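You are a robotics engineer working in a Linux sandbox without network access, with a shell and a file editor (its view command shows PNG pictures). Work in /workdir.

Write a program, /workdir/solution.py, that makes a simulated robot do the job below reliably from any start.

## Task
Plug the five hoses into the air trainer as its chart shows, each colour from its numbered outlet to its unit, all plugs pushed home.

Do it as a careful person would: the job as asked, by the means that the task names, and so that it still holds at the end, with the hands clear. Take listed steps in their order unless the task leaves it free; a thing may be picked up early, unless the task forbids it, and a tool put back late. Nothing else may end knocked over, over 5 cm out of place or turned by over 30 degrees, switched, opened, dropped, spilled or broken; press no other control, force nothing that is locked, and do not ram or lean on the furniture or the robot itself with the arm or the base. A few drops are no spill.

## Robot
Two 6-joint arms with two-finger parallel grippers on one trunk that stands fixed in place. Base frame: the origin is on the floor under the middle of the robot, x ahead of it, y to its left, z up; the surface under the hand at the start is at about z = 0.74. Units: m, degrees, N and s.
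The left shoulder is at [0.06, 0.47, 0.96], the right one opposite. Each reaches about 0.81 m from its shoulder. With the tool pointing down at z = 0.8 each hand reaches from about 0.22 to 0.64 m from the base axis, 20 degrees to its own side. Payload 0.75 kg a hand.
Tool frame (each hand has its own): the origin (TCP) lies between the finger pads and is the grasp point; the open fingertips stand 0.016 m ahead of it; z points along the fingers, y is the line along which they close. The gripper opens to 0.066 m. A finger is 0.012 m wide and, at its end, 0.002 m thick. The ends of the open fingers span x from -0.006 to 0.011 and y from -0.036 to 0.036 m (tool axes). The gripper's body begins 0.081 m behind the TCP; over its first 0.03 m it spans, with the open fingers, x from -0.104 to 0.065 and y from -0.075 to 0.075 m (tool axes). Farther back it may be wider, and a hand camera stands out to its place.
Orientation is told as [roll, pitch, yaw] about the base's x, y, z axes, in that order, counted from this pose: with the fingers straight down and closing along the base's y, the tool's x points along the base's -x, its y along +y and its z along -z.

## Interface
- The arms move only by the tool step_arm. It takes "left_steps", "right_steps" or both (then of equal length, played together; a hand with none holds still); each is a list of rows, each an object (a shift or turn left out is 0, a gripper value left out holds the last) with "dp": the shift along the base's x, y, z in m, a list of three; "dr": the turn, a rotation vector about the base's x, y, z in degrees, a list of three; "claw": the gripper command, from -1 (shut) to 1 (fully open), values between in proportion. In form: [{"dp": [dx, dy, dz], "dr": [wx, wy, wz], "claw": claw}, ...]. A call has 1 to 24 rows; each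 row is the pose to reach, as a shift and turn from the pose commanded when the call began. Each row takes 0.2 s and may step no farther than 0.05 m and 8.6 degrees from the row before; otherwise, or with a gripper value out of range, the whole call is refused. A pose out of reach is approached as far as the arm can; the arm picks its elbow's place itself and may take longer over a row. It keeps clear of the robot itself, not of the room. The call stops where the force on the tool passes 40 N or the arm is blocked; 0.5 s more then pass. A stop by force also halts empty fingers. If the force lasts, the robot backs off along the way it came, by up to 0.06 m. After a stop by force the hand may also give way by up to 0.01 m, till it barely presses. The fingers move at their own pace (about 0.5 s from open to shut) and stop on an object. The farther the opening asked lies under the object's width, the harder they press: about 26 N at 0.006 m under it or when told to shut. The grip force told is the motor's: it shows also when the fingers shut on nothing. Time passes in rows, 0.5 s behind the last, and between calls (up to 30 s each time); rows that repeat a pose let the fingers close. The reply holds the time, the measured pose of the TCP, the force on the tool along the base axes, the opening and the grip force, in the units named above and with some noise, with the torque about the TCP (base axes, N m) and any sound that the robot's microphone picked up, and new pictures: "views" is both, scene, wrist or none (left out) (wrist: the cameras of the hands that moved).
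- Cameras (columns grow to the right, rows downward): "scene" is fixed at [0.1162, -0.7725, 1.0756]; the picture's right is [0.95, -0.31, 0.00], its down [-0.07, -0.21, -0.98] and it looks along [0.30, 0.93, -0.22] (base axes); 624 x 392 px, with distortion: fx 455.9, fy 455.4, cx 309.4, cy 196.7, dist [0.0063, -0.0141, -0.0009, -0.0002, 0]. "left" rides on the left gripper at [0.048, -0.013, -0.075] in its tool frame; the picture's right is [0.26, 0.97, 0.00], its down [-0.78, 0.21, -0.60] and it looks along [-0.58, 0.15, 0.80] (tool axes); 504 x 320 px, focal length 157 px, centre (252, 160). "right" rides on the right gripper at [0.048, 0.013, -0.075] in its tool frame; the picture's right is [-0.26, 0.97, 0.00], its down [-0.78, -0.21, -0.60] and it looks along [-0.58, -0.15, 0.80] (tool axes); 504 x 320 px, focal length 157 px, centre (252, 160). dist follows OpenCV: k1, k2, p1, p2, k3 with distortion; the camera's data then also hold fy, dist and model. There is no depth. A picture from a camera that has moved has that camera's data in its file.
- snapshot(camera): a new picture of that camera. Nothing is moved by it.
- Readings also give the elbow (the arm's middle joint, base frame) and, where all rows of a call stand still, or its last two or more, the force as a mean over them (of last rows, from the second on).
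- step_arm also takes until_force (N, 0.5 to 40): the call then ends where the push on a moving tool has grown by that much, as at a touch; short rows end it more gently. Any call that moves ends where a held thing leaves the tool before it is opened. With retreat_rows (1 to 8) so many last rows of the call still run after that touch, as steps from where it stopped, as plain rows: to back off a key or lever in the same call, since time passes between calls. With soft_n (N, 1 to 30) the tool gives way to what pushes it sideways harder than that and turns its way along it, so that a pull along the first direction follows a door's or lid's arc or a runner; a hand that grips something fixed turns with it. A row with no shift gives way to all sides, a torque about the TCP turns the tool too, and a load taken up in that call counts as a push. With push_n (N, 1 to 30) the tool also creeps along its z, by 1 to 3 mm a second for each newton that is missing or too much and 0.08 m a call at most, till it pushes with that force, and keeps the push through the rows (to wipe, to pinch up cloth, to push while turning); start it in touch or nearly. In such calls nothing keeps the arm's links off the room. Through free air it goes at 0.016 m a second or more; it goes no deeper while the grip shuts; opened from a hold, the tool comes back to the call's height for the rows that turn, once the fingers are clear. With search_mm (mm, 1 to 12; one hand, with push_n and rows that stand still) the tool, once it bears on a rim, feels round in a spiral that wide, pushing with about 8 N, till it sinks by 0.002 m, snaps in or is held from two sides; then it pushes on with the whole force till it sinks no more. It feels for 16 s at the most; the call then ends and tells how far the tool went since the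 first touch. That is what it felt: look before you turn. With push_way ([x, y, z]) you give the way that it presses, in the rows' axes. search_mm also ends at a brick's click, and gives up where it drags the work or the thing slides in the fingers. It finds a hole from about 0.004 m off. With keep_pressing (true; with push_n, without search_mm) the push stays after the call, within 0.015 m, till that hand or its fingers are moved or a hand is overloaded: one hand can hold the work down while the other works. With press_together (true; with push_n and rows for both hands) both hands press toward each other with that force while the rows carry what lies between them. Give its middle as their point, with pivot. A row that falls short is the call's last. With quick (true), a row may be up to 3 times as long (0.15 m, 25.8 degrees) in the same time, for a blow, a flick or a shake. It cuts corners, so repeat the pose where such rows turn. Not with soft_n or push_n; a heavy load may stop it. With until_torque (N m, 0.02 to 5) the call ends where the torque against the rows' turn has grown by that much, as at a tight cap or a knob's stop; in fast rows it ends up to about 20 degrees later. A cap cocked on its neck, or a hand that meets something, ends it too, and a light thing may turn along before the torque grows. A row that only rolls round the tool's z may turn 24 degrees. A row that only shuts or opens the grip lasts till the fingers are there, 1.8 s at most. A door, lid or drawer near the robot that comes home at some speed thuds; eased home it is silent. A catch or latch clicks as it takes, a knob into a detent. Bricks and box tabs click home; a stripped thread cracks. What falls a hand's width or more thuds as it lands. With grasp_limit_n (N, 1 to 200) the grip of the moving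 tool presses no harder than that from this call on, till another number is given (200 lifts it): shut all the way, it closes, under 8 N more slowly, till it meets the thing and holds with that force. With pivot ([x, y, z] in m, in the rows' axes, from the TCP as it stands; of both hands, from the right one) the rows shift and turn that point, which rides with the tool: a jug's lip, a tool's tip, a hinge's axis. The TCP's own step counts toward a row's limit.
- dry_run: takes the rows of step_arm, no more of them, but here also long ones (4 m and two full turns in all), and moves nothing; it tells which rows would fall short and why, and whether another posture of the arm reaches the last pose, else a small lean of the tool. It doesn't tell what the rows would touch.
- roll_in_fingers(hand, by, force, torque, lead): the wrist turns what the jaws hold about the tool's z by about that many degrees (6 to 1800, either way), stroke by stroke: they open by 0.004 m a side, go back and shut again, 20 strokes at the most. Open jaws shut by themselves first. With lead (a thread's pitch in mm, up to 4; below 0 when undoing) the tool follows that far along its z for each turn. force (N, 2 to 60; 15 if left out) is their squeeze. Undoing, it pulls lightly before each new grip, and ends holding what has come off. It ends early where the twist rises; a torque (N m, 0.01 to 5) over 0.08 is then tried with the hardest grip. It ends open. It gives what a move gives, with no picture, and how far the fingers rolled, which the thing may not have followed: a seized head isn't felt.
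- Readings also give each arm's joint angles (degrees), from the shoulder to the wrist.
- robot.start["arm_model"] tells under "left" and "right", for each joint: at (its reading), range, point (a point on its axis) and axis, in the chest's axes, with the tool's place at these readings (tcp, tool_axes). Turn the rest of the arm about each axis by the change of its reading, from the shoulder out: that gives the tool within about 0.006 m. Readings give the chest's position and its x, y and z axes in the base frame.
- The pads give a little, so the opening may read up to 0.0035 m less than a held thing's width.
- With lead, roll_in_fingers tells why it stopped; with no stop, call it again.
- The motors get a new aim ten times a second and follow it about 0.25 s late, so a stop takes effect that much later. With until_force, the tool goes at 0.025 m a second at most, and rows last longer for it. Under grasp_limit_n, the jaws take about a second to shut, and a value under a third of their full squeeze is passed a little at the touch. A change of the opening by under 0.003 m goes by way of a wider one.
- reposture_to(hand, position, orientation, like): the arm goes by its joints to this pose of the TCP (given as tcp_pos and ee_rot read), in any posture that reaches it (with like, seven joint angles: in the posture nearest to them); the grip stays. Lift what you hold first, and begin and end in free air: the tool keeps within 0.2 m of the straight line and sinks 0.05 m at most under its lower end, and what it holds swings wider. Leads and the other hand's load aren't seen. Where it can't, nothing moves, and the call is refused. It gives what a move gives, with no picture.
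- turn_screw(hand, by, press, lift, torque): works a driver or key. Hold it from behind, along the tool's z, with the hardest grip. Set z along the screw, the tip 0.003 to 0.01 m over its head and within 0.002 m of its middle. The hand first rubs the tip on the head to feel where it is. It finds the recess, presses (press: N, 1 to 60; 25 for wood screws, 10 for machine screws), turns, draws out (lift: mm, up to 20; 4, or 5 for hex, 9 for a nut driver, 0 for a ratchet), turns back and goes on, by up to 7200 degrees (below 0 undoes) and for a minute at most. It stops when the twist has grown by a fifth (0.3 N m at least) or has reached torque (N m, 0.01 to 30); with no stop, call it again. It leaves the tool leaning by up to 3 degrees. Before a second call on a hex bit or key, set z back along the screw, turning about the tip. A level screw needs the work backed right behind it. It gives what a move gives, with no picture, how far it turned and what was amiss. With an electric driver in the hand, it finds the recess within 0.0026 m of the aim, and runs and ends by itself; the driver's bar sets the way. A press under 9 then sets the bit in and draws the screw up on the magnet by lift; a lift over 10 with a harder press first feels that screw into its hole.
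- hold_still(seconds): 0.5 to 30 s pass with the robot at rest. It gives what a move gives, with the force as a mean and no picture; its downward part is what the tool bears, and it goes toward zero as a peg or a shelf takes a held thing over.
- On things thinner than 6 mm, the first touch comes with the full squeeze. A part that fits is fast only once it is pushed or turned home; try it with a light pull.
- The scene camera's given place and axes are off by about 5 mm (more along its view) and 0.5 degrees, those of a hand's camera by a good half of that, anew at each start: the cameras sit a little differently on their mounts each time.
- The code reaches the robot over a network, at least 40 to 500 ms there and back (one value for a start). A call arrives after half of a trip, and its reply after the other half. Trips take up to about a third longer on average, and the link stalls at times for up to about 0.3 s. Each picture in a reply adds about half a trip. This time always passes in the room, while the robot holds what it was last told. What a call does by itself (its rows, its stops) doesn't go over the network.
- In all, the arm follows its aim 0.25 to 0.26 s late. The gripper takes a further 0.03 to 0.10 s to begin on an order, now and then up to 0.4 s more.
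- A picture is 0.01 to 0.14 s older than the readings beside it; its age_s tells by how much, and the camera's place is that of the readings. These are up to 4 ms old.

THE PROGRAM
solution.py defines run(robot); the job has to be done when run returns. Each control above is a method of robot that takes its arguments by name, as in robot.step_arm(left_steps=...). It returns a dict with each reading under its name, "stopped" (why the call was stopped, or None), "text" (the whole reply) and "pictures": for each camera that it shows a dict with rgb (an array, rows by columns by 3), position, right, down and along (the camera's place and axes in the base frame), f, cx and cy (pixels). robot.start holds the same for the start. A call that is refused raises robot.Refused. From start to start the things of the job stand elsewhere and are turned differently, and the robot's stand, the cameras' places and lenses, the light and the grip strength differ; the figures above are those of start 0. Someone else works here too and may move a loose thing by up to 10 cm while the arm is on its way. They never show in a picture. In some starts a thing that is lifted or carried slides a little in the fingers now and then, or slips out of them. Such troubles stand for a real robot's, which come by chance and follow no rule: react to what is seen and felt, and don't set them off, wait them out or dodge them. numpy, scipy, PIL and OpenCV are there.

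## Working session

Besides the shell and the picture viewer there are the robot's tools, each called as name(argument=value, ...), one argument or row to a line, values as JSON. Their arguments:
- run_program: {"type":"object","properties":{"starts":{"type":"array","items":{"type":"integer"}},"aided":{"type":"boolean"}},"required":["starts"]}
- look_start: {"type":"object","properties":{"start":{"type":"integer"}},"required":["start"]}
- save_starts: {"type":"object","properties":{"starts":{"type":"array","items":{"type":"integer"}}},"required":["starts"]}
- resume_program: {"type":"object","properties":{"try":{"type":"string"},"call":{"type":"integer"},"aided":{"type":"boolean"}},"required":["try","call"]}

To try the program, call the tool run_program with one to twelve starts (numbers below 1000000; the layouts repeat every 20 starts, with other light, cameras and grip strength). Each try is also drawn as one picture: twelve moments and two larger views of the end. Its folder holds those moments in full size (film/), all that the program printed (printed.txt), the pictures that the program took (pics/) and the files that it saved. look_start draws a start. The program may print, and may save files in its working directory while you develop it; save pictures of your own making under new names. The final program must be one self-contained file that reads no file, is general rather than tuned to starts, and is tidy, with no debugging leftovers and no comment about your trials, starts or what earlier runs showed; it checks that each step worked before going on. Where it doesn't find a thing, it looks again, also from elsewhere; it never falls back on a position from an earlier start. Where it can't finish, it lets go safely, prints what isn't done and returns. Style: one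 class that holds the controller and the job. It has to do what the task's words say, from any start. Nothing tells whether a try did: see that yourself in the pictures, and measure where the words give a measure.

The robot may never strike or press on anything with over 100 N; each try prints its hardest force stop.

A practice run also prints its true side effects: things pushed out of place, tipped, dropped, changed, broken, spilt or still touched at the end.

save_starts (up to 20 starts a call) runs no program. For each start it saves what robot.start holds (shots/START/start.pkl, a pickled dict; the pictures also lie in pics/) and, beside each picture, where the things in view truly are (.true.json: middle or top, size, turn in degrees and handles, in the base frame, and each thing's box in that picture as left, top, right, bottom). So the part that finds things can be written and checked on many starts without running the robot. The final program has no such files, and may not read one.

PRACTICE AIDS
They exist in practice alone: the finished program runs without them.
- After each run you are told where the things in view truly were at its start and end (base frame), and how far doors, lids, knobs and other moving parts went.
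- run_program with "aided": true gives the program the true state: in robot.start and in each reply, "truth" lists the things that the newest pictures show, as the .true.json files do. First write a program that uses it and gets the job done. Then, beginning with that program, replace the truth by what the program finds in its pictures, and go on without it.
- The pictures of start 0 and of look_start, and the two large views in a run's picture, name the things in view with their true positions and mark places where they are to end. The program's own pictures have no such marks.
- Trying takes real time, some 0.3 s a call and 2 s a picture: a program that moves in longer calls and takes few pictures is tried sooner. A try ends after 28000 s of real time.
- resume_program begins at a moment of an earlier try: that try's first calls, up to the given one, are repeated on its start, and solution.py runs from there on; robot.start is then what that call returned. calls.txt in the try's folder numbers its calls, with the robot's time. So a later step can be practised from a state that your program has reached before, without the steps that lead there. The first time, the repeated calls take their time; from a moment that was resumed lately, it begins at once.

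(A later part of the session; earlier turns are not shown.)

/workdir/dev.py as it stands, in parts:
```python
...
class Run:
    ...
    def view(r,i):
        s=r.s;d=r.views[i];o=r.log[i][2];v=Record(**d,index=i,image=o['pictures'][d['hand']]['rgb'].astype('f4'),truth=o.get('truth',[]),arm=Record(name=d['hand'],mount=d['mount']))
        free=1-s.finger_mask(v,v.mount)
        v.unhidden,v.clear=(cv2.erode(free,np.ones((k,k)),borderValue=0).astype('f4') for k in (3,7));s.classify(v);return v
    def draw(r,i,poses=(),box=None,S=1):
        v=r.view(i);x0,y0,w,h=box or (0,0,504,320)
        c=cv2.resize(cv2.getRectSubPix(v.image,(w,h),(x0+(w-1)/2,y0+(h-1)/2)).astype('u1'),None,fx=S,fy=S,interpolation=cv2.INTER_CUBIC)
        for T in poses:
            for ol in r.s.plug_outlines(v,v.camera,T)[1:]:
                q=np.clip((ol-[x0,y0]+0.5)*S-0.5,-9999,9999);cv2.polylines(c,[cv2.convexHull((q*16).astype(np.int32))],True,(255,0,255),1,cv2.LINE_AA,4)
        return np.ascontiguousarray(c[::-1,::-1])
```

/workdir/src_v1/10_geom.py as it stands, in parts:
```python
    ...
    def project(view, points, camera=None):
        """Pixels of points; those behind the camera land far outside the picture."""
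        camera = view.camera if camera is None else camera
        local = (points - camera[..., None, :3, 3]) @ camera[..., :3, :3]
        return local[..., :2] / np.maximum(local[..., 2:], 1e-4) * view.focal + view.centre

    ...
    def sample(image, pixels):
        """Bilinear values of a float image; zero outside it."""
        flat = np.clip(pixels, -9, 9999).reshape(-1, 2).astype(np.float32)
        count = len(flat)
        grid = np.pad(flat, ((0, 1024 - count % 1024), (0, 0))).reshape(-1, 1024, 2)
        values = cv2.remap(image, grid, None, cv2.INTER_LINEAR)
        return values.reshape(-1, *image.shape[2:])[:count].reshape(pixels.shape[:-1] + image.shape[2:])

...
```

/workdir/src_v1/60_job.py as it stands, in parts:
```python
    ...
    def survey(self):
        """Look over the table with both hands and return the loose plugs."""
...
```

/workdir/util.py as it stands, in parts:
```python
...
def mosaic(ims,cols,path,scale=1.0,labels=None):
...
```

run_program(
  starts=[0,1,3,4,8,10,11,19],
  aided=true,
)

```text
start 0: the program ran to its end; ended at 851 s after 582 calls; force stops 1, the hardest at 40 N; side effects: none; picture: runs/017_start0/film.png
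truly, at the start (base frame, m): green trainer hose middle [0.365, 0.045, 0.744]; green hose plug middle [0.411, 0.148, 0.747], turned -59.0 degrees; green hose plug middle [0.438, 0.102, 0.747], turned -59.0 degrees; yellow trainer hose middle [0.297, -0.129, 0.744]; yellow hose plug middle [0.373, -0.046, 0.747], turned -78.0 degrees; yellow hose plug middle [0.385, -0.098, 0.747], turned -78.0 degrees; red trainer hose middle [0.33, 0.221, 0.744]; red hose plug middle [0.398, 0.311, 0.747], turned -72.0 degrees; red hose plug middle [0.414, 0.26, 0.747], turned -72.0 degrees; blue trainer hose middle [0.347, -0.023, 0.746]; blue hose plug middle [0.444, 0.02, 0.747], turned -77.0 degrees; blue hose plug middle [0.456, -0.034, 0.747], turned -78.0 degrees; black trainer hose middle [0.343, -0.271, 0.744]; black hose plug middle [0.444, -0.22, 0.747], turned -98.0 degrees; black hose plug middle [0.436, -0.273, 0.747], turned -98.0 degrees; caddy end piece middle [0.435, 0.413, 0.83], turned -90.0 degrees
truly, at the end (base frame, m): green trainer hose middle [0.405, 0.126, 0.787]; green hose plug middle [0.49, 0.249, 0.788], turned -88.0 degrees; green hose plug middle [0.488, 0.02, 0.788], turned -92.0 degrees; yellow trainer hose middle [0.396, -0.124, 0.775]; yellow hose plug middle [0.488, -0.017, 0.787], turned -89.0 degrees; yellow hose plug middle [0.49, -0.204, 0.788], turned -92.0 degrees; red trainer hose middle [0.4, 0.045, 0.787]; red hose plug middle [0.484, 0.173, 0.787], turned -85.0 degrees; red hose plug middle [0.49, -0.052, 0.788], turned -92.0 degrees; blue trainer hose middle [0.396, 0.02, 0.786]; blue hose plug middle [0.489, 0.1, 0.788], turned -89.0 degrees; blue hose plug middle [0.489, -0.088, 0.788], turned -92.0 degrees; black trainer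 hose middle [0.395, -0.221, 0.772]; black hose plug middle [0.49, -0.125, 0.788], turned -89.0 degrees; black hose plug middle [0.49, -0.284, 0.788], turned -92.0 degrees; caddy end piece middle [0.435, 0.413, 0.83], turned -90.0 degrees
plugged 9 troubles 5 real 1115 cpu 41

start 1: the program ran to its end; ended at 827 s after 460 calls; force stops 0; side effects: none; picture: runs/017_start1/film.png
truly, at the start (base frame, m): green trainer hose middle [0.328, 0.163, 0.744]; green hose plug middle [0.392, 0.256, 0.747], turned -70.0 degrees; green hose plug middle [0.411, 0.205, 0.747], turned -69.0 degrees; yellow trainer hose middle [0.298, -0.073, 0.744]; yellow hose plug middle [0.363, 0.017, 0.747], turned -70.0 degrees; yellow hose plug middle [0.361, -0.011, 0.747], turned -54.0 degrees; red trainer hose middle [0.312, 0.417, 0.744]; red hose plug middle [0.425, 0.426, 0.747], turned -121.0 degrees; red hose plug middle [0.397, 0.379, 0.747], turned -121.0 degrees; blue trainer hose middle [0.282, 0.057, 0.746]; blue hose plug middle [0.373, 0.124, 0.748], turned -88.0 degrees; blue hose plug middle [0.374, 0.072, 0.747], turned -87.0 degrees; black trainer hose middle [0.417, -0.281, 0.738]; black hose plug middle [0.409, -0.17, 0.748], turned -26.0 degrees; black hose plug middle [0.376, -0.211, 0.749], turned 13.0 degrees
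truly, at the end (base frame, m): green trainer hose middle [0.405, 0.227, 0.779]; green hose plug middle [0.49, 0.35, 0.788], turned -89.0 degrees; green hose plug middle [0.49, 0.119, 0.788], turned -91.0 degrees; yellow trainer hose middle [0.399, -0.023, 0.769]; yellow hose plug middle [0.49, 0.083, 0.788], turned -89.0 degrees; yellow hose plug middle [0.49, -0.105, 0.788], turned -91.0 degrees; red trainer hose middle [0.402, 0.153, 0.782]; red hose plug middle [0.49, 0.275, 0.788], turned -89.0 degrees; red hose plug middle [0.489, 0.048, 0.788], turned -93.0 degrees; blue trainer hose middle [0.398, 0.093, 0.774]; blue hose plug middle [0.49, 0.199, 0.788], turned -89.0 degrees; blue hose plug middle [0.49, 0.012, 0.788], turned -93.0 degrees; black trainer hose middle [0.397, -0.038, 0.754]; black hose plug middle [0.476, 0.035, 0.747], turned -90.0 degrees; black hose plug middle [0.49, -0.025, 0.788], turned -88.0 degrees; caddy end piece middle [0.435, 0.513, 0.83], turned -90.0 degrees
plugged 9 troubles 1 real 935 cpu 36

start 3: the program ran to its end; ended at 868 s after 596 calls; force stops 0; side effects: none; picture: runs/017_start3/film.png
truly, at the start (base frame, m): green trainer hose middle [0.361, 0.018, 0.749]; green hose plug middle [0.428, 0.105, 0.747], turned -59.0 degrees; green hose plug middle [0.456, 0.059, 0.747], turned -59.0 degrees; yellow trainer hose middle [0.342, -0.205, 0.744]; yellow hose plug middle [0.424, -0.126, 0.747], turned -81.0 degrees; yellow hose plug middle [0.432, -0.179, 0.747], turned -81.0 degrees; red trainer hose middle [0.311, 0.164, 0.744]; red hose plug middle [0.41, 0.219, 0.747], turned -96.0 degrees; red hose plug middle [0.404, 0.165, 0.747], turned -96.0 degrees; blue trainer hose middle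 [0.317, -0.03, 0.744]; blue hose plug middle [0.427, -0.008, 0.747], turned -114.0 degrees; blue hose plug middle [0.406, -0.057, 0.747], turned -114.0 degrees; black trainer hose middle [0.363, -0.362, 0.744]; black hose plug middle [0.432, -0.272, 0.747], turned -73.0 degrees; black hose plug middle [0.448, -0.324, 0.747], turned -73.0 degrees; caddy end piece middle [0.485, 0.363, 0.83], turned -90.0 degrees
truly, at the end (base frame, m): green trainer hose middle [0.451, 0.082, 0.777]; green hose plug middle [0.54, 0.2, 0.788], turned -88.0 degrees; green hose plug middle [0.54, -0.03, 0.788], turned -92.0 degrees; yellow trainer hose middle [0.448, -0.174, 0.772]; yellow hose plug middle [0.539, -0.067, 0.788], turned -88.0 degrees; yellow hose plug middle [0.54, -0.254, 0.788], turned -92.0 degrees; red trainer hose middle [0.453, 0.004, 0.781]; red hose plug middle [0.54, 0.125, 0.788], turned -89.0 degrees; red hose plug middle [0.54, -0.102, 0.788], turned -92.0 degrees; blue trainer hose middle [0.447, -0.057, 0.775]; blue hose plug middle [0.539, 0.049, 0.788], turned -88.0 degrees; blue hose plug middle [0.54, -0.138, 0.788], turned -92.0 degrees; black trainer hose middle [0.447, -0.271, 0.767]; black hose plug middle [0.54, -0.175, 0.788], turned -90.0 degrees; black hose plug middle [0.54, -0.334, 0.788], turned -91.0 degrees; caddy end piece middle [0.485, 0.363, 0.83], turned -90.0 degrees
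plugged 10 troubles 3 real 1126 cpu 45

start 4: the program ran to its end; ended at 772 s after 490 calls; force stops 0; side effects: none; picture: runs/017_start4/film.png
truly, at the start (base frame, m): green trainer hose middle [0.338, 0.165, 0.744]; green hose plug middle [0.44, 0.211, 0.747], turned -102.0 degrees; green hose plug middle [0.43, 0.158, 0.747], turned -101.0 degrees; yellow trainer hose middle [0.307, -0.047, 0.747]; yellow hose plug middle [0.421, -0.034, 0.747], turned -118.0 degrees; yellow hose plug middle [0.393, -0.082, 0.747], turned -119.0 degrees; red trainer hose middle [0.253, 0.198, 0.744]; red hose plug middle [0.325, 0.289, 0.747], turned -72.0 degrees; red hose plug middle [0.342, 0.228, 0.747], turned -77.0 degrees; blue trainer hose middle [0.313, 0.006, 0.746]; blue hose plug middle [0.407, 0.068, 0.748], turned -91.0 degrees; blue hose plug middle [0.403, 0.024, 0.748], turned -87.0 degrees; black trainer hose middle [0.311, -0.202, 0.744]; black hose plug middle [0.421, -0.175, 0.747], turned -112.0 degrees; black hose plug middle [0.401, -0.225, 0.747], turned -112.0 degrees; caddy end piece middle [0.435, 0.463, 0.83], turned -90.0 degrees
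truly, at the end (base frame, m): green trainer hose middle [0.404, 0.178, 0.781]; green hose plug middle [0.49, 0.3, 0.788], turned -89.0 degrees; green hose plug middle [0.49, 0.07, 0.788], turned -92.0 degrees; yellow trainer hose middle [0.396, -0.073, 0.782]; yellow hose plug middle [0.49, 0.033, 0.788], turned -89.0 degrees; yellow hose plug middle [0.49, -0.154, 0.788], turned -92.0 degrees; red trainer hose middle [0.403, 0.102, 0.787]; red hose plug middle [0.49, 0.224, 0.788], turned -88.0 degrees; red hose plug middle [0.49, -0.002, 0.788], turned -92.0 degrees; blue trainer hose middle [0.398, 0.042, 0.775]; blue hose plug middle [0.489, 0.149, 0.788], turned -89.0 degrees; blue hose plug middle [0.49, -0.038, 0.788], turned -92.0 degrees; black trainer hose middle [0.396, -0.171, 0.771]; black hose plug middle [0.49, -0.075, 0.788], turned -89.0 degrees; black hose plug middle [0.49, -0.234, 0.788], turned -92.0 degrees; caddy end piece middle [0.435, 0.463, 0.83], turned -90.0 degrees
plugged 10 troubles 0 real 950 cpu 34

start 8: the program ran to its end; ended at 670 s after 454 calls; force stops 0; side effects: none; picture: runs/017_start8/film.png
truly, at the start (base frame, m): green trainer hose middle [0.279, 0.256, 0.744]; green hose plug middle [0.392, 0.261, 0.747], turned -123.0 degrees; green hose plug middle [0.363, 0.215, 0.747], turned -123.0 degrees; yellow trainer hose middle [0.351, -0.033, 0.747]; yellow hose plug middle [0.432, 0.043, 0.747], turned -67.0 degrees; yellow hose plug middle [0.453, -0.006, 0.747], turned -67.0 degrees; red trainer hose middle [0.363, 0.288, 0.751]; red hose plug middle [0.435, 0.374, 0.747], turned -74.0 degrees; red hose plug middle [0.45, 0.322, 0.747], turned -74.0 degrees; blue trainer hose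 middle [0.283, 0.024, 0.744]; blue hose plug middle [0.345, 0.119, 0.747], turned -68.0 degrees; blue hose plug middle [0.365, 0.069, 0.747], turned -68.0 degrees; black trainer hose middle [0.319, -0.144, 0.744]; black hose plug middle [0.394, -0.06, 0.747], turned -77.0 degrees; black hose plug middle [0.406, -0.113, 0.747], turned -77.0 degrees
truly, at the end (base frame, m): green trainer hose middle [0.409, 0.137, 0.783]; green hose plug middle [0.446, 0.262, 0.75], turned -164.0 degrees; green hose plug middle [0.49, 0.119, 0.788], turned -93.0 degrees; yellow trainer hose middle [0.393, -0.014, 0.777]; yellow hose plug middle [0.49, 0.083, 0.788], turned -89.0 degrees; yellow hose plug middle [0.49, -0.104, 0.788], turned -92.0 degrees; red trainer hose middle [0.404, 0.145, 0.79]; red hose plug middle [0.49, 0.274, 0.788], turned -86.0 degrees; red hose plug middle [0.49, 0.047, 0.788], turned -91.0 degrees; blue trainer hose middle [0.401, 0.115, 0.776]; blue hose plug middle [0.49, 0.2, 0.788], turned -91.0 degrees; blue hose plug middle [0.49, 0.012, 0.788], turned -93.0 degrees; black trainer hose middle [0.396, -0.122, 0.768]; black hose plug middle [0.489, -0.026, 0.788], turned -88.0 degrees; black hose plug middle [0.49, -0.185, 0.788], turned -91.0 degrees; caddy end piece middle [0.435, 0.513, 0.83], turned -90.0 degrees
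plugged 9 troubles 1 real 823 cpu 34

start 10: the program ran to its end; ended at 803 s after 536 calls; force stops 0; side effects: none; picture: runs/017_start10/film.png
truly, at the start (base frame, m): green trainer hose middle [0.366, 0.281, 0.744]; green hose plug middle [0.462, 0.343, 0.747], turned -90.0 degrees; green hose plug middle [0.457, 0.289, 0.747], turned -92.0 degrees; yellow trainer hose middle [0.272, -0.001, 0.746]; yellow hose plug middle [0.382, 0.02, 0.748], turned 136.0 degrees; yellow hose plug middle [0.351, 0.041, 0.747], turned 126.0 degrees; red trainer hose middle [0.261, 0.269, 0.744]; red hose plug middle [0.335, 0.352, 0.747], turned -75.0 degrees; red hose plug middle [0.323, 0.33, 0.747], turned -57.0 degrees; blue trainer hose middle [0.302, 0.067, 0.747]; blue hose plug middle [0.339, 0.174, 0.748], turned -52.0 degrees; blue hose plug middle [0.367, 0.132, 0.748], turned -52.0 degrees; black trainer hose middle [0.326, -0.088, 0.744]; black hose plug middle [0.432, -0.05, 0.747], turned -106.0 degrees; black hose plug middle [0.417, -0.102, 0.747], turned -106.0 degrees; caddy end piece middle [0.435, 0.563, 0.83], turned -90.0 degrees
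truly, at the end (base frame, m): green trainer hose middle [0.382, 0.345, 0.758]; green hose plug middle [0.49, 0.4, 0.788], turned -90.0 degrees; green hose plug middle [0.471, 0.299, 0.748], turned -123.0 degrees; yellow trainer hose middle [0.412, 0.042, 0.783]; yellow hose plug middle [0.49, -0.055, 0.788], turned 90.0 degrees; yellow hose plug middle [0.49, 0.133, 0.788], turned 92.0 degrees; red trainer hose middle [0.404, 0.198, 0.786]; red hose plug middle [0.489, 0.325, 0.788], turned -88.0 degrees; red hose plug middle [0.49, 0.098, 0.788], turned -91.0 degrees; blue trainer hose middle [0.398, 0.139, 0.786]; blue hose plug middle [0.49, 0.25, 0.788], turned -88.0 degrees; blue hose plug middle [0.49, 0.062, 0.788], turned -93.0 degrees; black trainer hose middle [0.395, -0.071, 0.772]; black hose plug middle [0.49, 0.025, 0.788], turned -89.0 degrees; black hose plug middle [0.49, -0.134, 0.788], turned -91.0 degrees; caddy end piece middle [0.435, 0.563, 0.83], turned -90.0 degrees
plugged 9 troubles 6 real 991 cpu 35

start 11: the program ran to its end; ended at 1017 s after 553 calls; force stops 0; side effects: none; picture: runs/017_start11/film.png
truly, at the start (base frame, m): green trainer hose middle [0.336, 0.104, 0.75]; green hose plug middle [0.446, 0.126, 0.748], turned 132.0 degrees; green hose plug middle [0.418, 0.092, 0.747], turned 96.0 degrees; yellow trainer hose middle [0.301, -0.102, 0.744]; yellow hose plug middle [0.405, -0.056, 0.747], turned -102.0 degrees; yellow hose plug middle [0.394, -0.109, 0.747], turned -102.0 degrees; red trainer hose middle [0.298, 0.219, 0.744]; red hose plug middle [0.385, 0.291, 0.747], turned -85.0 degrees; red hose plug middle [0.385, 0.244, 0.747], turned -80.0 degrees; blue trainer hose middle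 [0.258, 0.025, 0.744]; blue hose plug middle [0.364, 0.065, 0.747], turned -104.0 degrees; blue hose plug middle [0.351, 0.013, 0.747], turned -104.0 degrees; black trainer hose middle [0.376, -0.304, 0.744]; black hose plug middle [0.428, -0.204, 0.747], turned -63.0 degrees; black hose plug middle [0.453, -0.252, 0.747], turned -63.0 degrees; caddy end piece middle [0.435, 0.413, 0.83], turned -90.0 degrees
truly, at the end (base frame, m): green trainer hose middle [0.462, 0.162, 0.806]; green hose plug middle [0.49, 0.25, 0.788], turned 91.0 degrees; yellow trainer hose middle [0.397, -0.123, 0.773]; yellow hose plug middle [0.49, -0.017, 0.788], turned -90.0 degrees; yellow hose plug middle [0.49, -0.204, 0.788], turned -92.0 degrees; red trainer hose middle [0.403, 0.053, 0.785]; red hose plug middle [0.49, 0.175, 0.788], turned -89.0 degrees; red hose plug middle [0.489, -0.052, 0.788], turned -93.0 degrees; blue trainer hose middle [0.397, -0.006, 0.777]; blue hose plug middle [0.49, 0.1, 0.788], turned -89.0 degrees; blue hose plug middle [0.49, -0.088, 0.788], turned -92.0 degrees; black trainer hose middle [0.397, -0.221, 0.767]; black hose plug middle [0.49, -0.125, 0.788], turned -89.0 degrees; black hose plug middle [0.49, -0.285, 0.788], turned -91.0 degrees; caddy end piece middle [0.435, 0.413, 0.83], turned -90.0 degrees; caddy end piece middle [0.435, 0.477, 0.83], turned -90.0 degrees
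plugged 10 troubles 2 real 1369 cpu 39

start 19: the program ran to its end; ended at 794 s after 429 calls; force stops 0; side effects: none; picture: runs/017_start19/film.png
truly, at the start (base frame, m): green trainer hose middle [0.386, 0.234, 0.746]; green hose plug middle [0.487, 0.194, 0.747], turned -147.0 degrees; green hose plug middle [0.463, 0.191, 0.747], turned -129.0 degrees; yellow trainer hose middle [0.34, -0.05, 0.744]; yellow hose plug middle [0.437, 0.013, 0.747], turned -91.0 degrees; yellow hose plug middle [0.431, -0.042, 0.747], turned -93.0 degrees; red trainer hose middle [0.3, 0.198, 0.744]; red hose plug middle [0.354, 0.302, 0.747], turned -62.0 degrees; red hose plug middle [0.387, 0.239, 0.747], turned -70.0 degrees; blue trainer hose middle [0.35, 0.037, 0.744]; blue hose plug middle [0.443, 0.101, 0.747], turned -90.0 degrees; blue hose plug middle [0.443, 0.047, 0.747], turned -92.0 degrees; black trainer hose middle [0.389, -0.265, 0.744]; black hose plug middle [0.442, -0.165, 0.747], turned -63.0 degrees; black hose plug middle [0.466, -0.214, 0.747], turned -63.0 degrees; caddy end piece middle [0.485, 0.463, 0.83], turned -90.0 degrees
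truly, at the end (base frame, m): green trainer hose middle [0.462, 0.214, 0.769]; green hose plug middle [0.54, 0.3, 0.788], turned -88.0 degrees; green hose plug middle [0.53, 0.258, 0.75], turned -73.0 degrees; yellow trainer hose middle [0.448, -0.073, 0.773]; yellow hose plug middle [0.54, 0.033, 0.788], turned -89.0 degrees; yellow hose plug middle [0.54, -0.154, 0.788], turned -92.0 degrees; red trainer hose middle [0.453, 0.12, 0.78]; red hose plug middle [0.54, 0.226, 0.788], turned -92.0 degrees; red hose plug middle [0.54, -0.002, 0.788], turned -93.0 degrees; blue trainer hose middle [0.447, 0.044, 0.776]; blue hose plug middle [0.54, -0.038, 0.788], turned -93.0 degrees; black trainer hose middle [0.447, -0.171, 0.767]; black hose plug middle [0.54, -0.075, 0.788], turned -88.0 degrees; black hose plug middle [0.54, -0.235, 0.788], turned -91.0 degrees; caddy end piece middle [0.485, 0.463, 0.83], turned -90.0 degrees; caddy end piece middle [0.485, 0.527, 0.83], turned -90.0 degrees
plugged 9 troubles 0 real 947 cpu 34
```

```bash
cd /workdir; for d in runs/017_*; do echo $d; grep -E "TAKE|TROUBLE|heard|not located" $d/dev.txt | cut -c1-110 | sed 's/TAKE //' | tr '\n' ';'; echo; done
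```

```text
runs/017_start0
42 black 9 9 right;88 black 7 7 right;130 yellow 8 8 right;172 yellow 4 4 right;213 blue 6 6 right;222 TROUBLE the right hand was stopped: stopped in row 6 (right hand): the force on the tool passed its limit ;237 blue 2 2 left;283 blue 6 6 right;325 green 3 3 left;328 TROUBLE the green plug isn't where it was seen;343 green 0 0 left;384 green 3 3 left;432 red 5 5 left;477 red 1 1 left;489 TROUBLE the fingers closed to 0.0050 m, which isn't a plug's width;504 red 1 1 left;516 TROUBLE the fingers closed to 0.0087 m, which isn't a plug's width;531 red 1 1 left;567 TROUBLE stopped in row 4 (left hand): the held thing left the tool; the commanded pose is now the measured;
runs/017_start1
42 black 7 7 right;89 black 9 9 right;92 TROUBLE the right hand can't reach its goal;107 yellow 8 8 right;154 yellow 4 4 left;199 blue 6 6 left;245 blue 2 2 left;294 green 3 3 left;333 green 0 0 left;376 red 5 5 left;418 red 1 1 left;
runs/017_start10
42 not located;42 black 9 9 right;74 not located;80 black 7 7 right;116 not located;122 yellow 8 8 right;160 not located;166 yellow 4 4 left;228 not located;228 blue 6 6 left;267 not located;267 blue 2 2 left;308 not located;308 red 5 5 left;349 not located;349 red 1 1 left;353 not located;396 not located;396 green 3 3 left;399 TROUBLE the green plug isn't where it was seen;414 not located;414 green 0 0 left;458 not located;458 green 3 3 left;461 TROUBLE the green plug isn't where it was seen;476 not located;476 green 3 3 left;479 TROUBLE the green plug isn't where it was seen;494 not located;494 green 3 3 left;497 TROUBLE the green plug isn't where it was seen;512 not located;512 green 3 3 left;515 TROUBLE the green plug isn't where it was seen;530 not located;530 green 3 3 left;533 TROUBLE the green plug isn't where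 it was seen;
runs/017_start11
42 black 9 9 right;87 black 7 7 right;132 yellow 8 8 right;174 yellow 4 4 right;214 blue 6 6 right;255 blue 2 2 left;297 green 3 3 left;342 red 5 5 left;381 red 1 1 left;389 TROUBLE the left hand was stopped: stopped in row 2 (left hand): the held thing left the tool; the command;404 red 1 1 left;444 TROUBLE stopped in row 5 (left hand): the arm was blocked; the commanded pose is now the measured one;461 green 0 0 left;507 red 1 1 left;
runs/017_start19
42 black 9 9 right;87 black 7 7 right;129 yellow 8 8 right;169 yellow 4 4 right;213 blue 6 6 right;258 blue 2 2 left;304 red 5 5 left;345 red 1 1 left;349 not located;387 green 0 0 left;
runs/017_start3
42 black 9 9 right;86 black 7 7 right;130 yellow 8 8 right;173 yellow 4 4 right;213 blue 6 6 right;252 blue 2 2 right;280 TROUBLE stopped in row 3 (right hand): the arm was blocked; the commanded pose is now the measured one;297 blue 2 2 right;343 green 3 3 right;384 green 0 0 left;427 red 5 None left;453 red 5 5 right;491 red 1 None right;518 red 1 1 left;527 TROUBLE the left hand can't reach its goal;542 red 1 1 left;546 not located;551 TROUBLE the left hand can't reach its goal;566 red 1 1 left;
runs/017_start4
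42 black 9 9 right;114 black 7 7 right;157 yellow 8 8 right;199 yellow 4 4 right;239 blue 6 6 right;284 blue 2 2 left;327 red 5 5 left;366 red 1 1 left;370 not located;407 green 3 3 left;449 green 0 0 left;
runs/017_start8
42 black 9 9 right;83 black 7 7 right;126 yellow 8 8 right;168 yellow 4 4 left;214 blue 6 6 left;256 blue 2 2 left;298 green 3 3 left;340 green 0 0 left;351 TROUBLE the left hand was stopped: stopped in row 2 (left hand): the held thing left the tool; the command;366 red 5 5 left;410 red 1 1 left;
```

```bash
cd /workdir && grep -h chart runs/017_*/dev.txt | cut -c1-200 && cat > top.py <<'E'
"top.py run:survey[:k] ... -> top-down pictures of survey views (k = view numbers, default fused)"
from dev import *
def surveys(r):
    S=[n[1] for n in r.notes if n[0]=='survey'];return [S[i:i+6] for i in range(0,len(S),6)]
G=np.mgrid[.03:-.29:-.0012,.44:-.32:-.0012,.02:1][...,0].transpose(1,2,0)
def fused(r,I):
    acc=0;W=0
    for i in I:
        v=r.view(i);p=r.s.project(v,G);w=r.s.sample(v.clear,p)/np.linalg.norm(G-v.camera[:3,3],axis=2)**60*1e-30
        im=r.s.sample(v.image,p);im=im*(130/np.median(im[(w>0)&(G[...,0]<0)].mean(1)));acc=acc+im*w[...,None];W=W+w
    return (acc/(W[...,None]+1e-300)).clip(0,255).astype('u1')
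if __name__=='__main__':
    ims=[];L=[];R={}
    for a in sys.argv[2:]:
        n,k,*ks=a.split(':');r=R.get(n) or R.setdefault(n,Run(sys.argv[1]+'_start'+n));I=[s for s in surveys(r) if s[0]<=int(k)][-1]
        for j in (ks[0] if ks else '01'): ims.append(r.draw(I[int(j)],(),(0,0,504,230),1.4));L.append('%s %d'%(n,I[int(j)]))
    mosaic(ims,2,'tmp/m.png',1,L)
E
python top.py 017 0:213 0:325 0:477 1:42:25 1:89 8:340
```

```text
30 chart [1 3 0 4 4] [-0.37 -0.39  0.32 -0.84  0.7  -0.05  0.1   0.23  0.24 -0.09] [0 3 1 2 4] [0.96 0.94 0.88 0.85 0.94] [0.14 0.23 0.18 0.21 0.2 ]
30 chart [1 3 0 2 4] [-0.63 -0.49  0.28 -1.    1.04 -0.1  -0.18  0.61  0.2  -0.15] [0 3 1 2 4] [0.96 0.94 0.9  0.7  0.91] [0.08 0.22 0.13 0.17 0.21]
30 chart [1 3 0 2 4] [-0.67 -0.37  0.22 -0.96  1.02  0.06 -0.36  0.74  0.06  0.1 ] [0 2 1 4 3] [0.96 0.3  0.67 0.17 0.21] [0.23 0.21 0.09 0.13 0.15]
30 chart [1 3 0 2 4] [-0.58 -0.42  0.27 -1.    0.93 -0.02 -0.21  0.54  0.14 -0.05] [0 3 1 2 4] [0.93 0.94 0.92 0.77 0.95] [0.15 0.23 0.13 0.16 0.2 ]
30 chart [1 3 0 2 4] [-0.66 -0.42  0.27 -1.1   1.14  0.03 -0.44  0.74  0.13  0.1 ] [0 3 1 2 4] [0.87 0.95 0.88 0.8  0.9 ] [0.21 0.27 0.16 0.24 0.23]
30 chart [4 4 4 4 4] [-0.01 -0.08  0.14 -0.01  0.1   0.    0.08 -0.01  0.06 -0.02] [0 3 1 2 4] [0.96 0.94 0.88 0.66 0.9 ] [0.07 0.26 0.12 0.13 0.17]
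30 chart [1 3 0 2 4] [-0.6  -0.37  0.33 -1.08  1.18  0.07 -0.36  0.77  0.17  0.1 ] [0 3 1 2 4] [0.91 0.95 0.92 0.37 0.95] [0.12 0.25 0.11 0.23 0.21]
30 chart [1 3 0 2 4] [-0.63 -0.51  0.33 -1.06  1.15 -0.09 -0.22  0.65  0.28 -0.12] [0 3 1 2 4] [0.93 0.93 0.9  0.89 0.92] [0.21 0.27 0.18 0.19 0.22]
```

View /workdir/tmp/m.png

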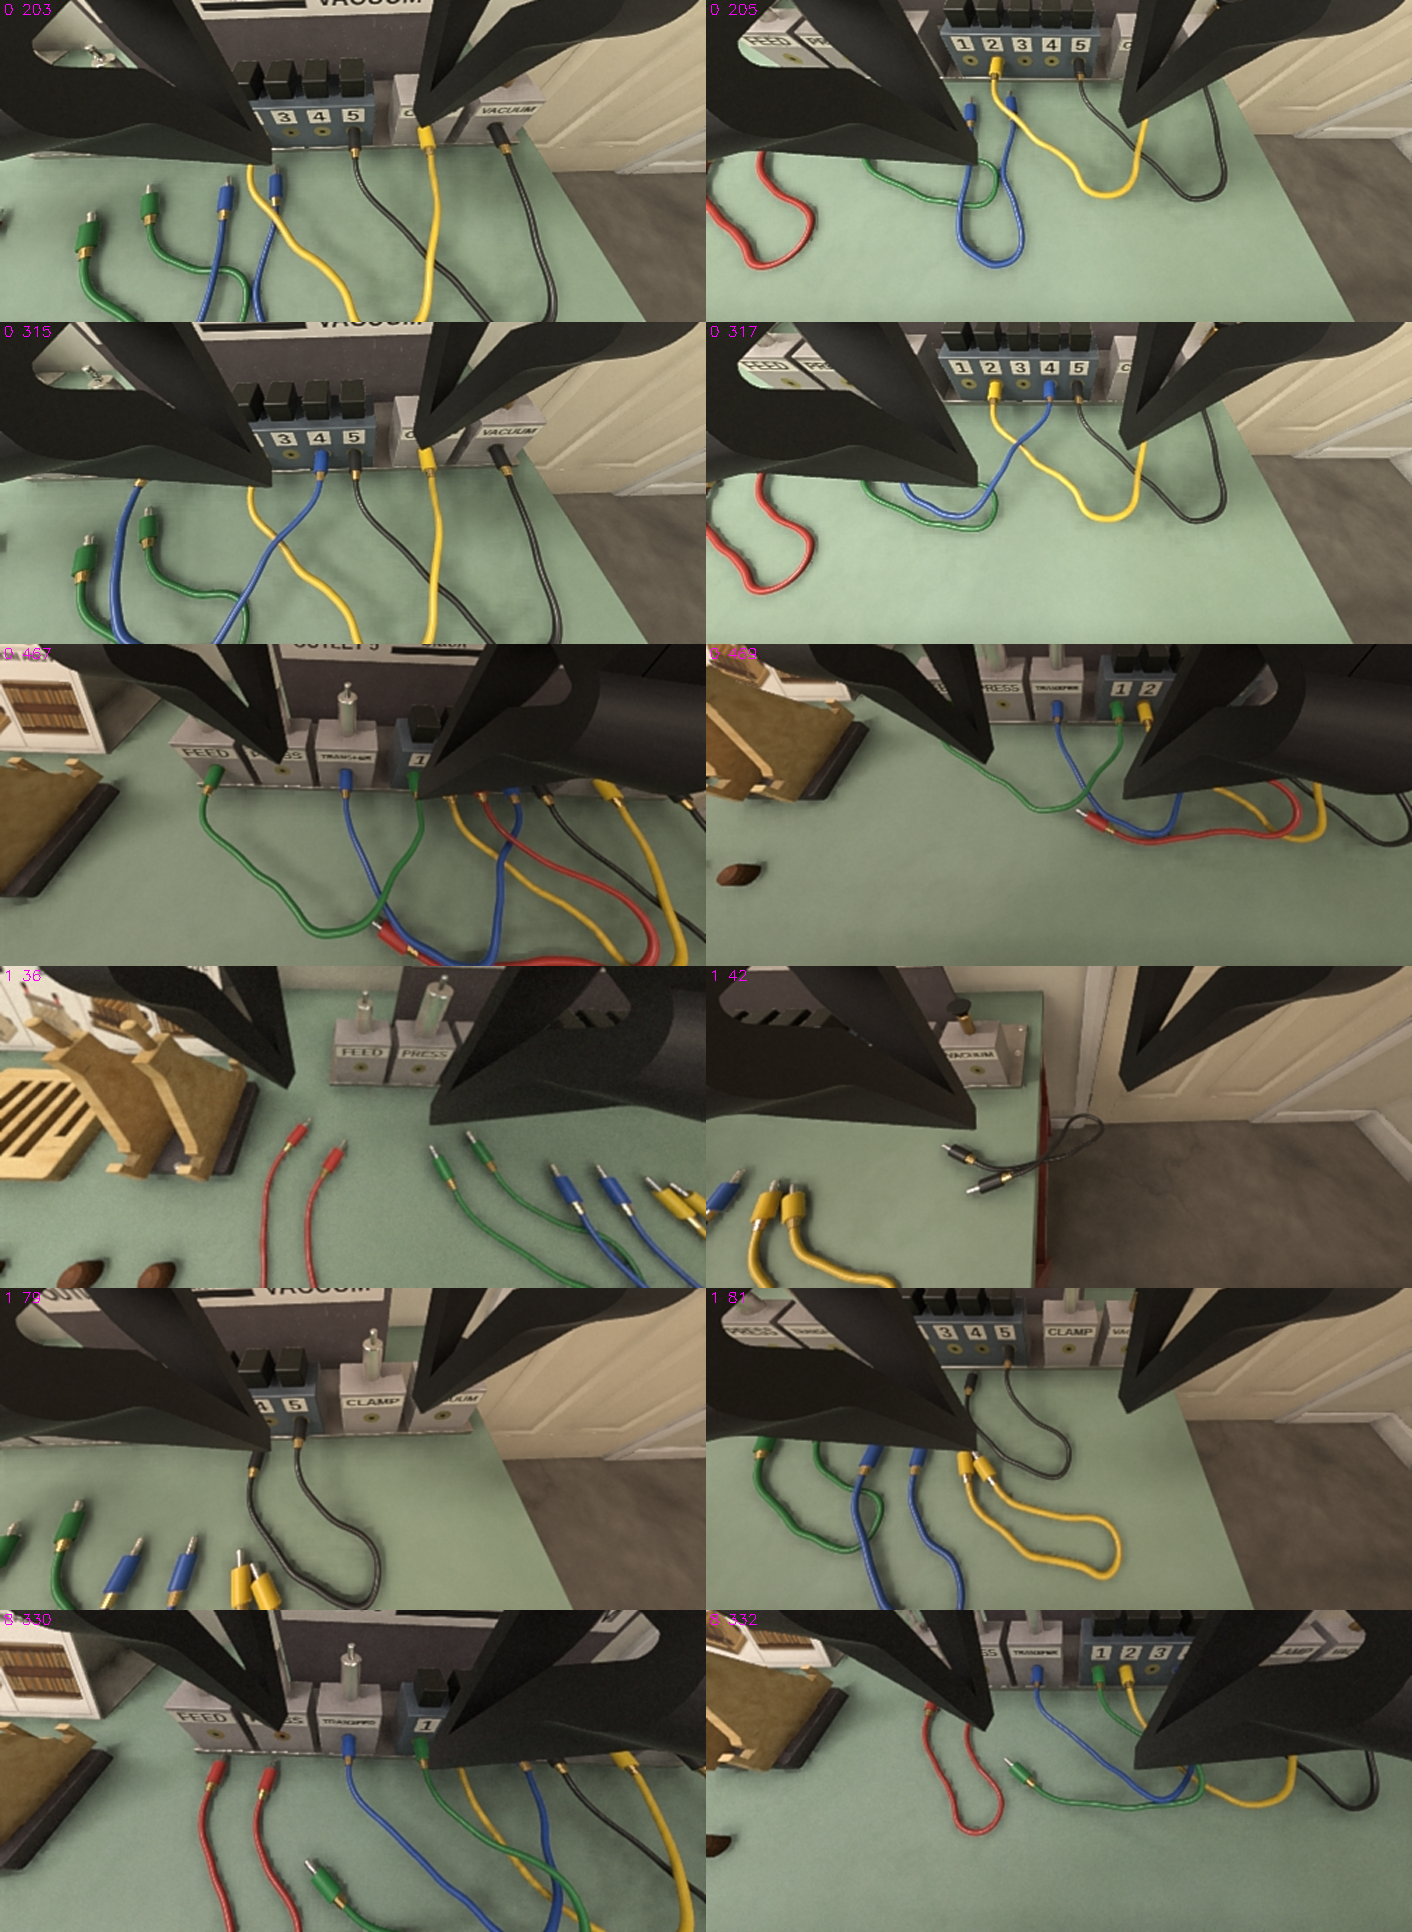

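```bash
cd /workdir && python top.py 017 8:366:0 8:454:0 10:308:0 10:396:0 10:458:0 11:297:0 11:381:0 11:404:0 11:461:0 11:507:0 19:304:0 19:429:0 3:491:0 3:518:0
```

```text
(no output)
```

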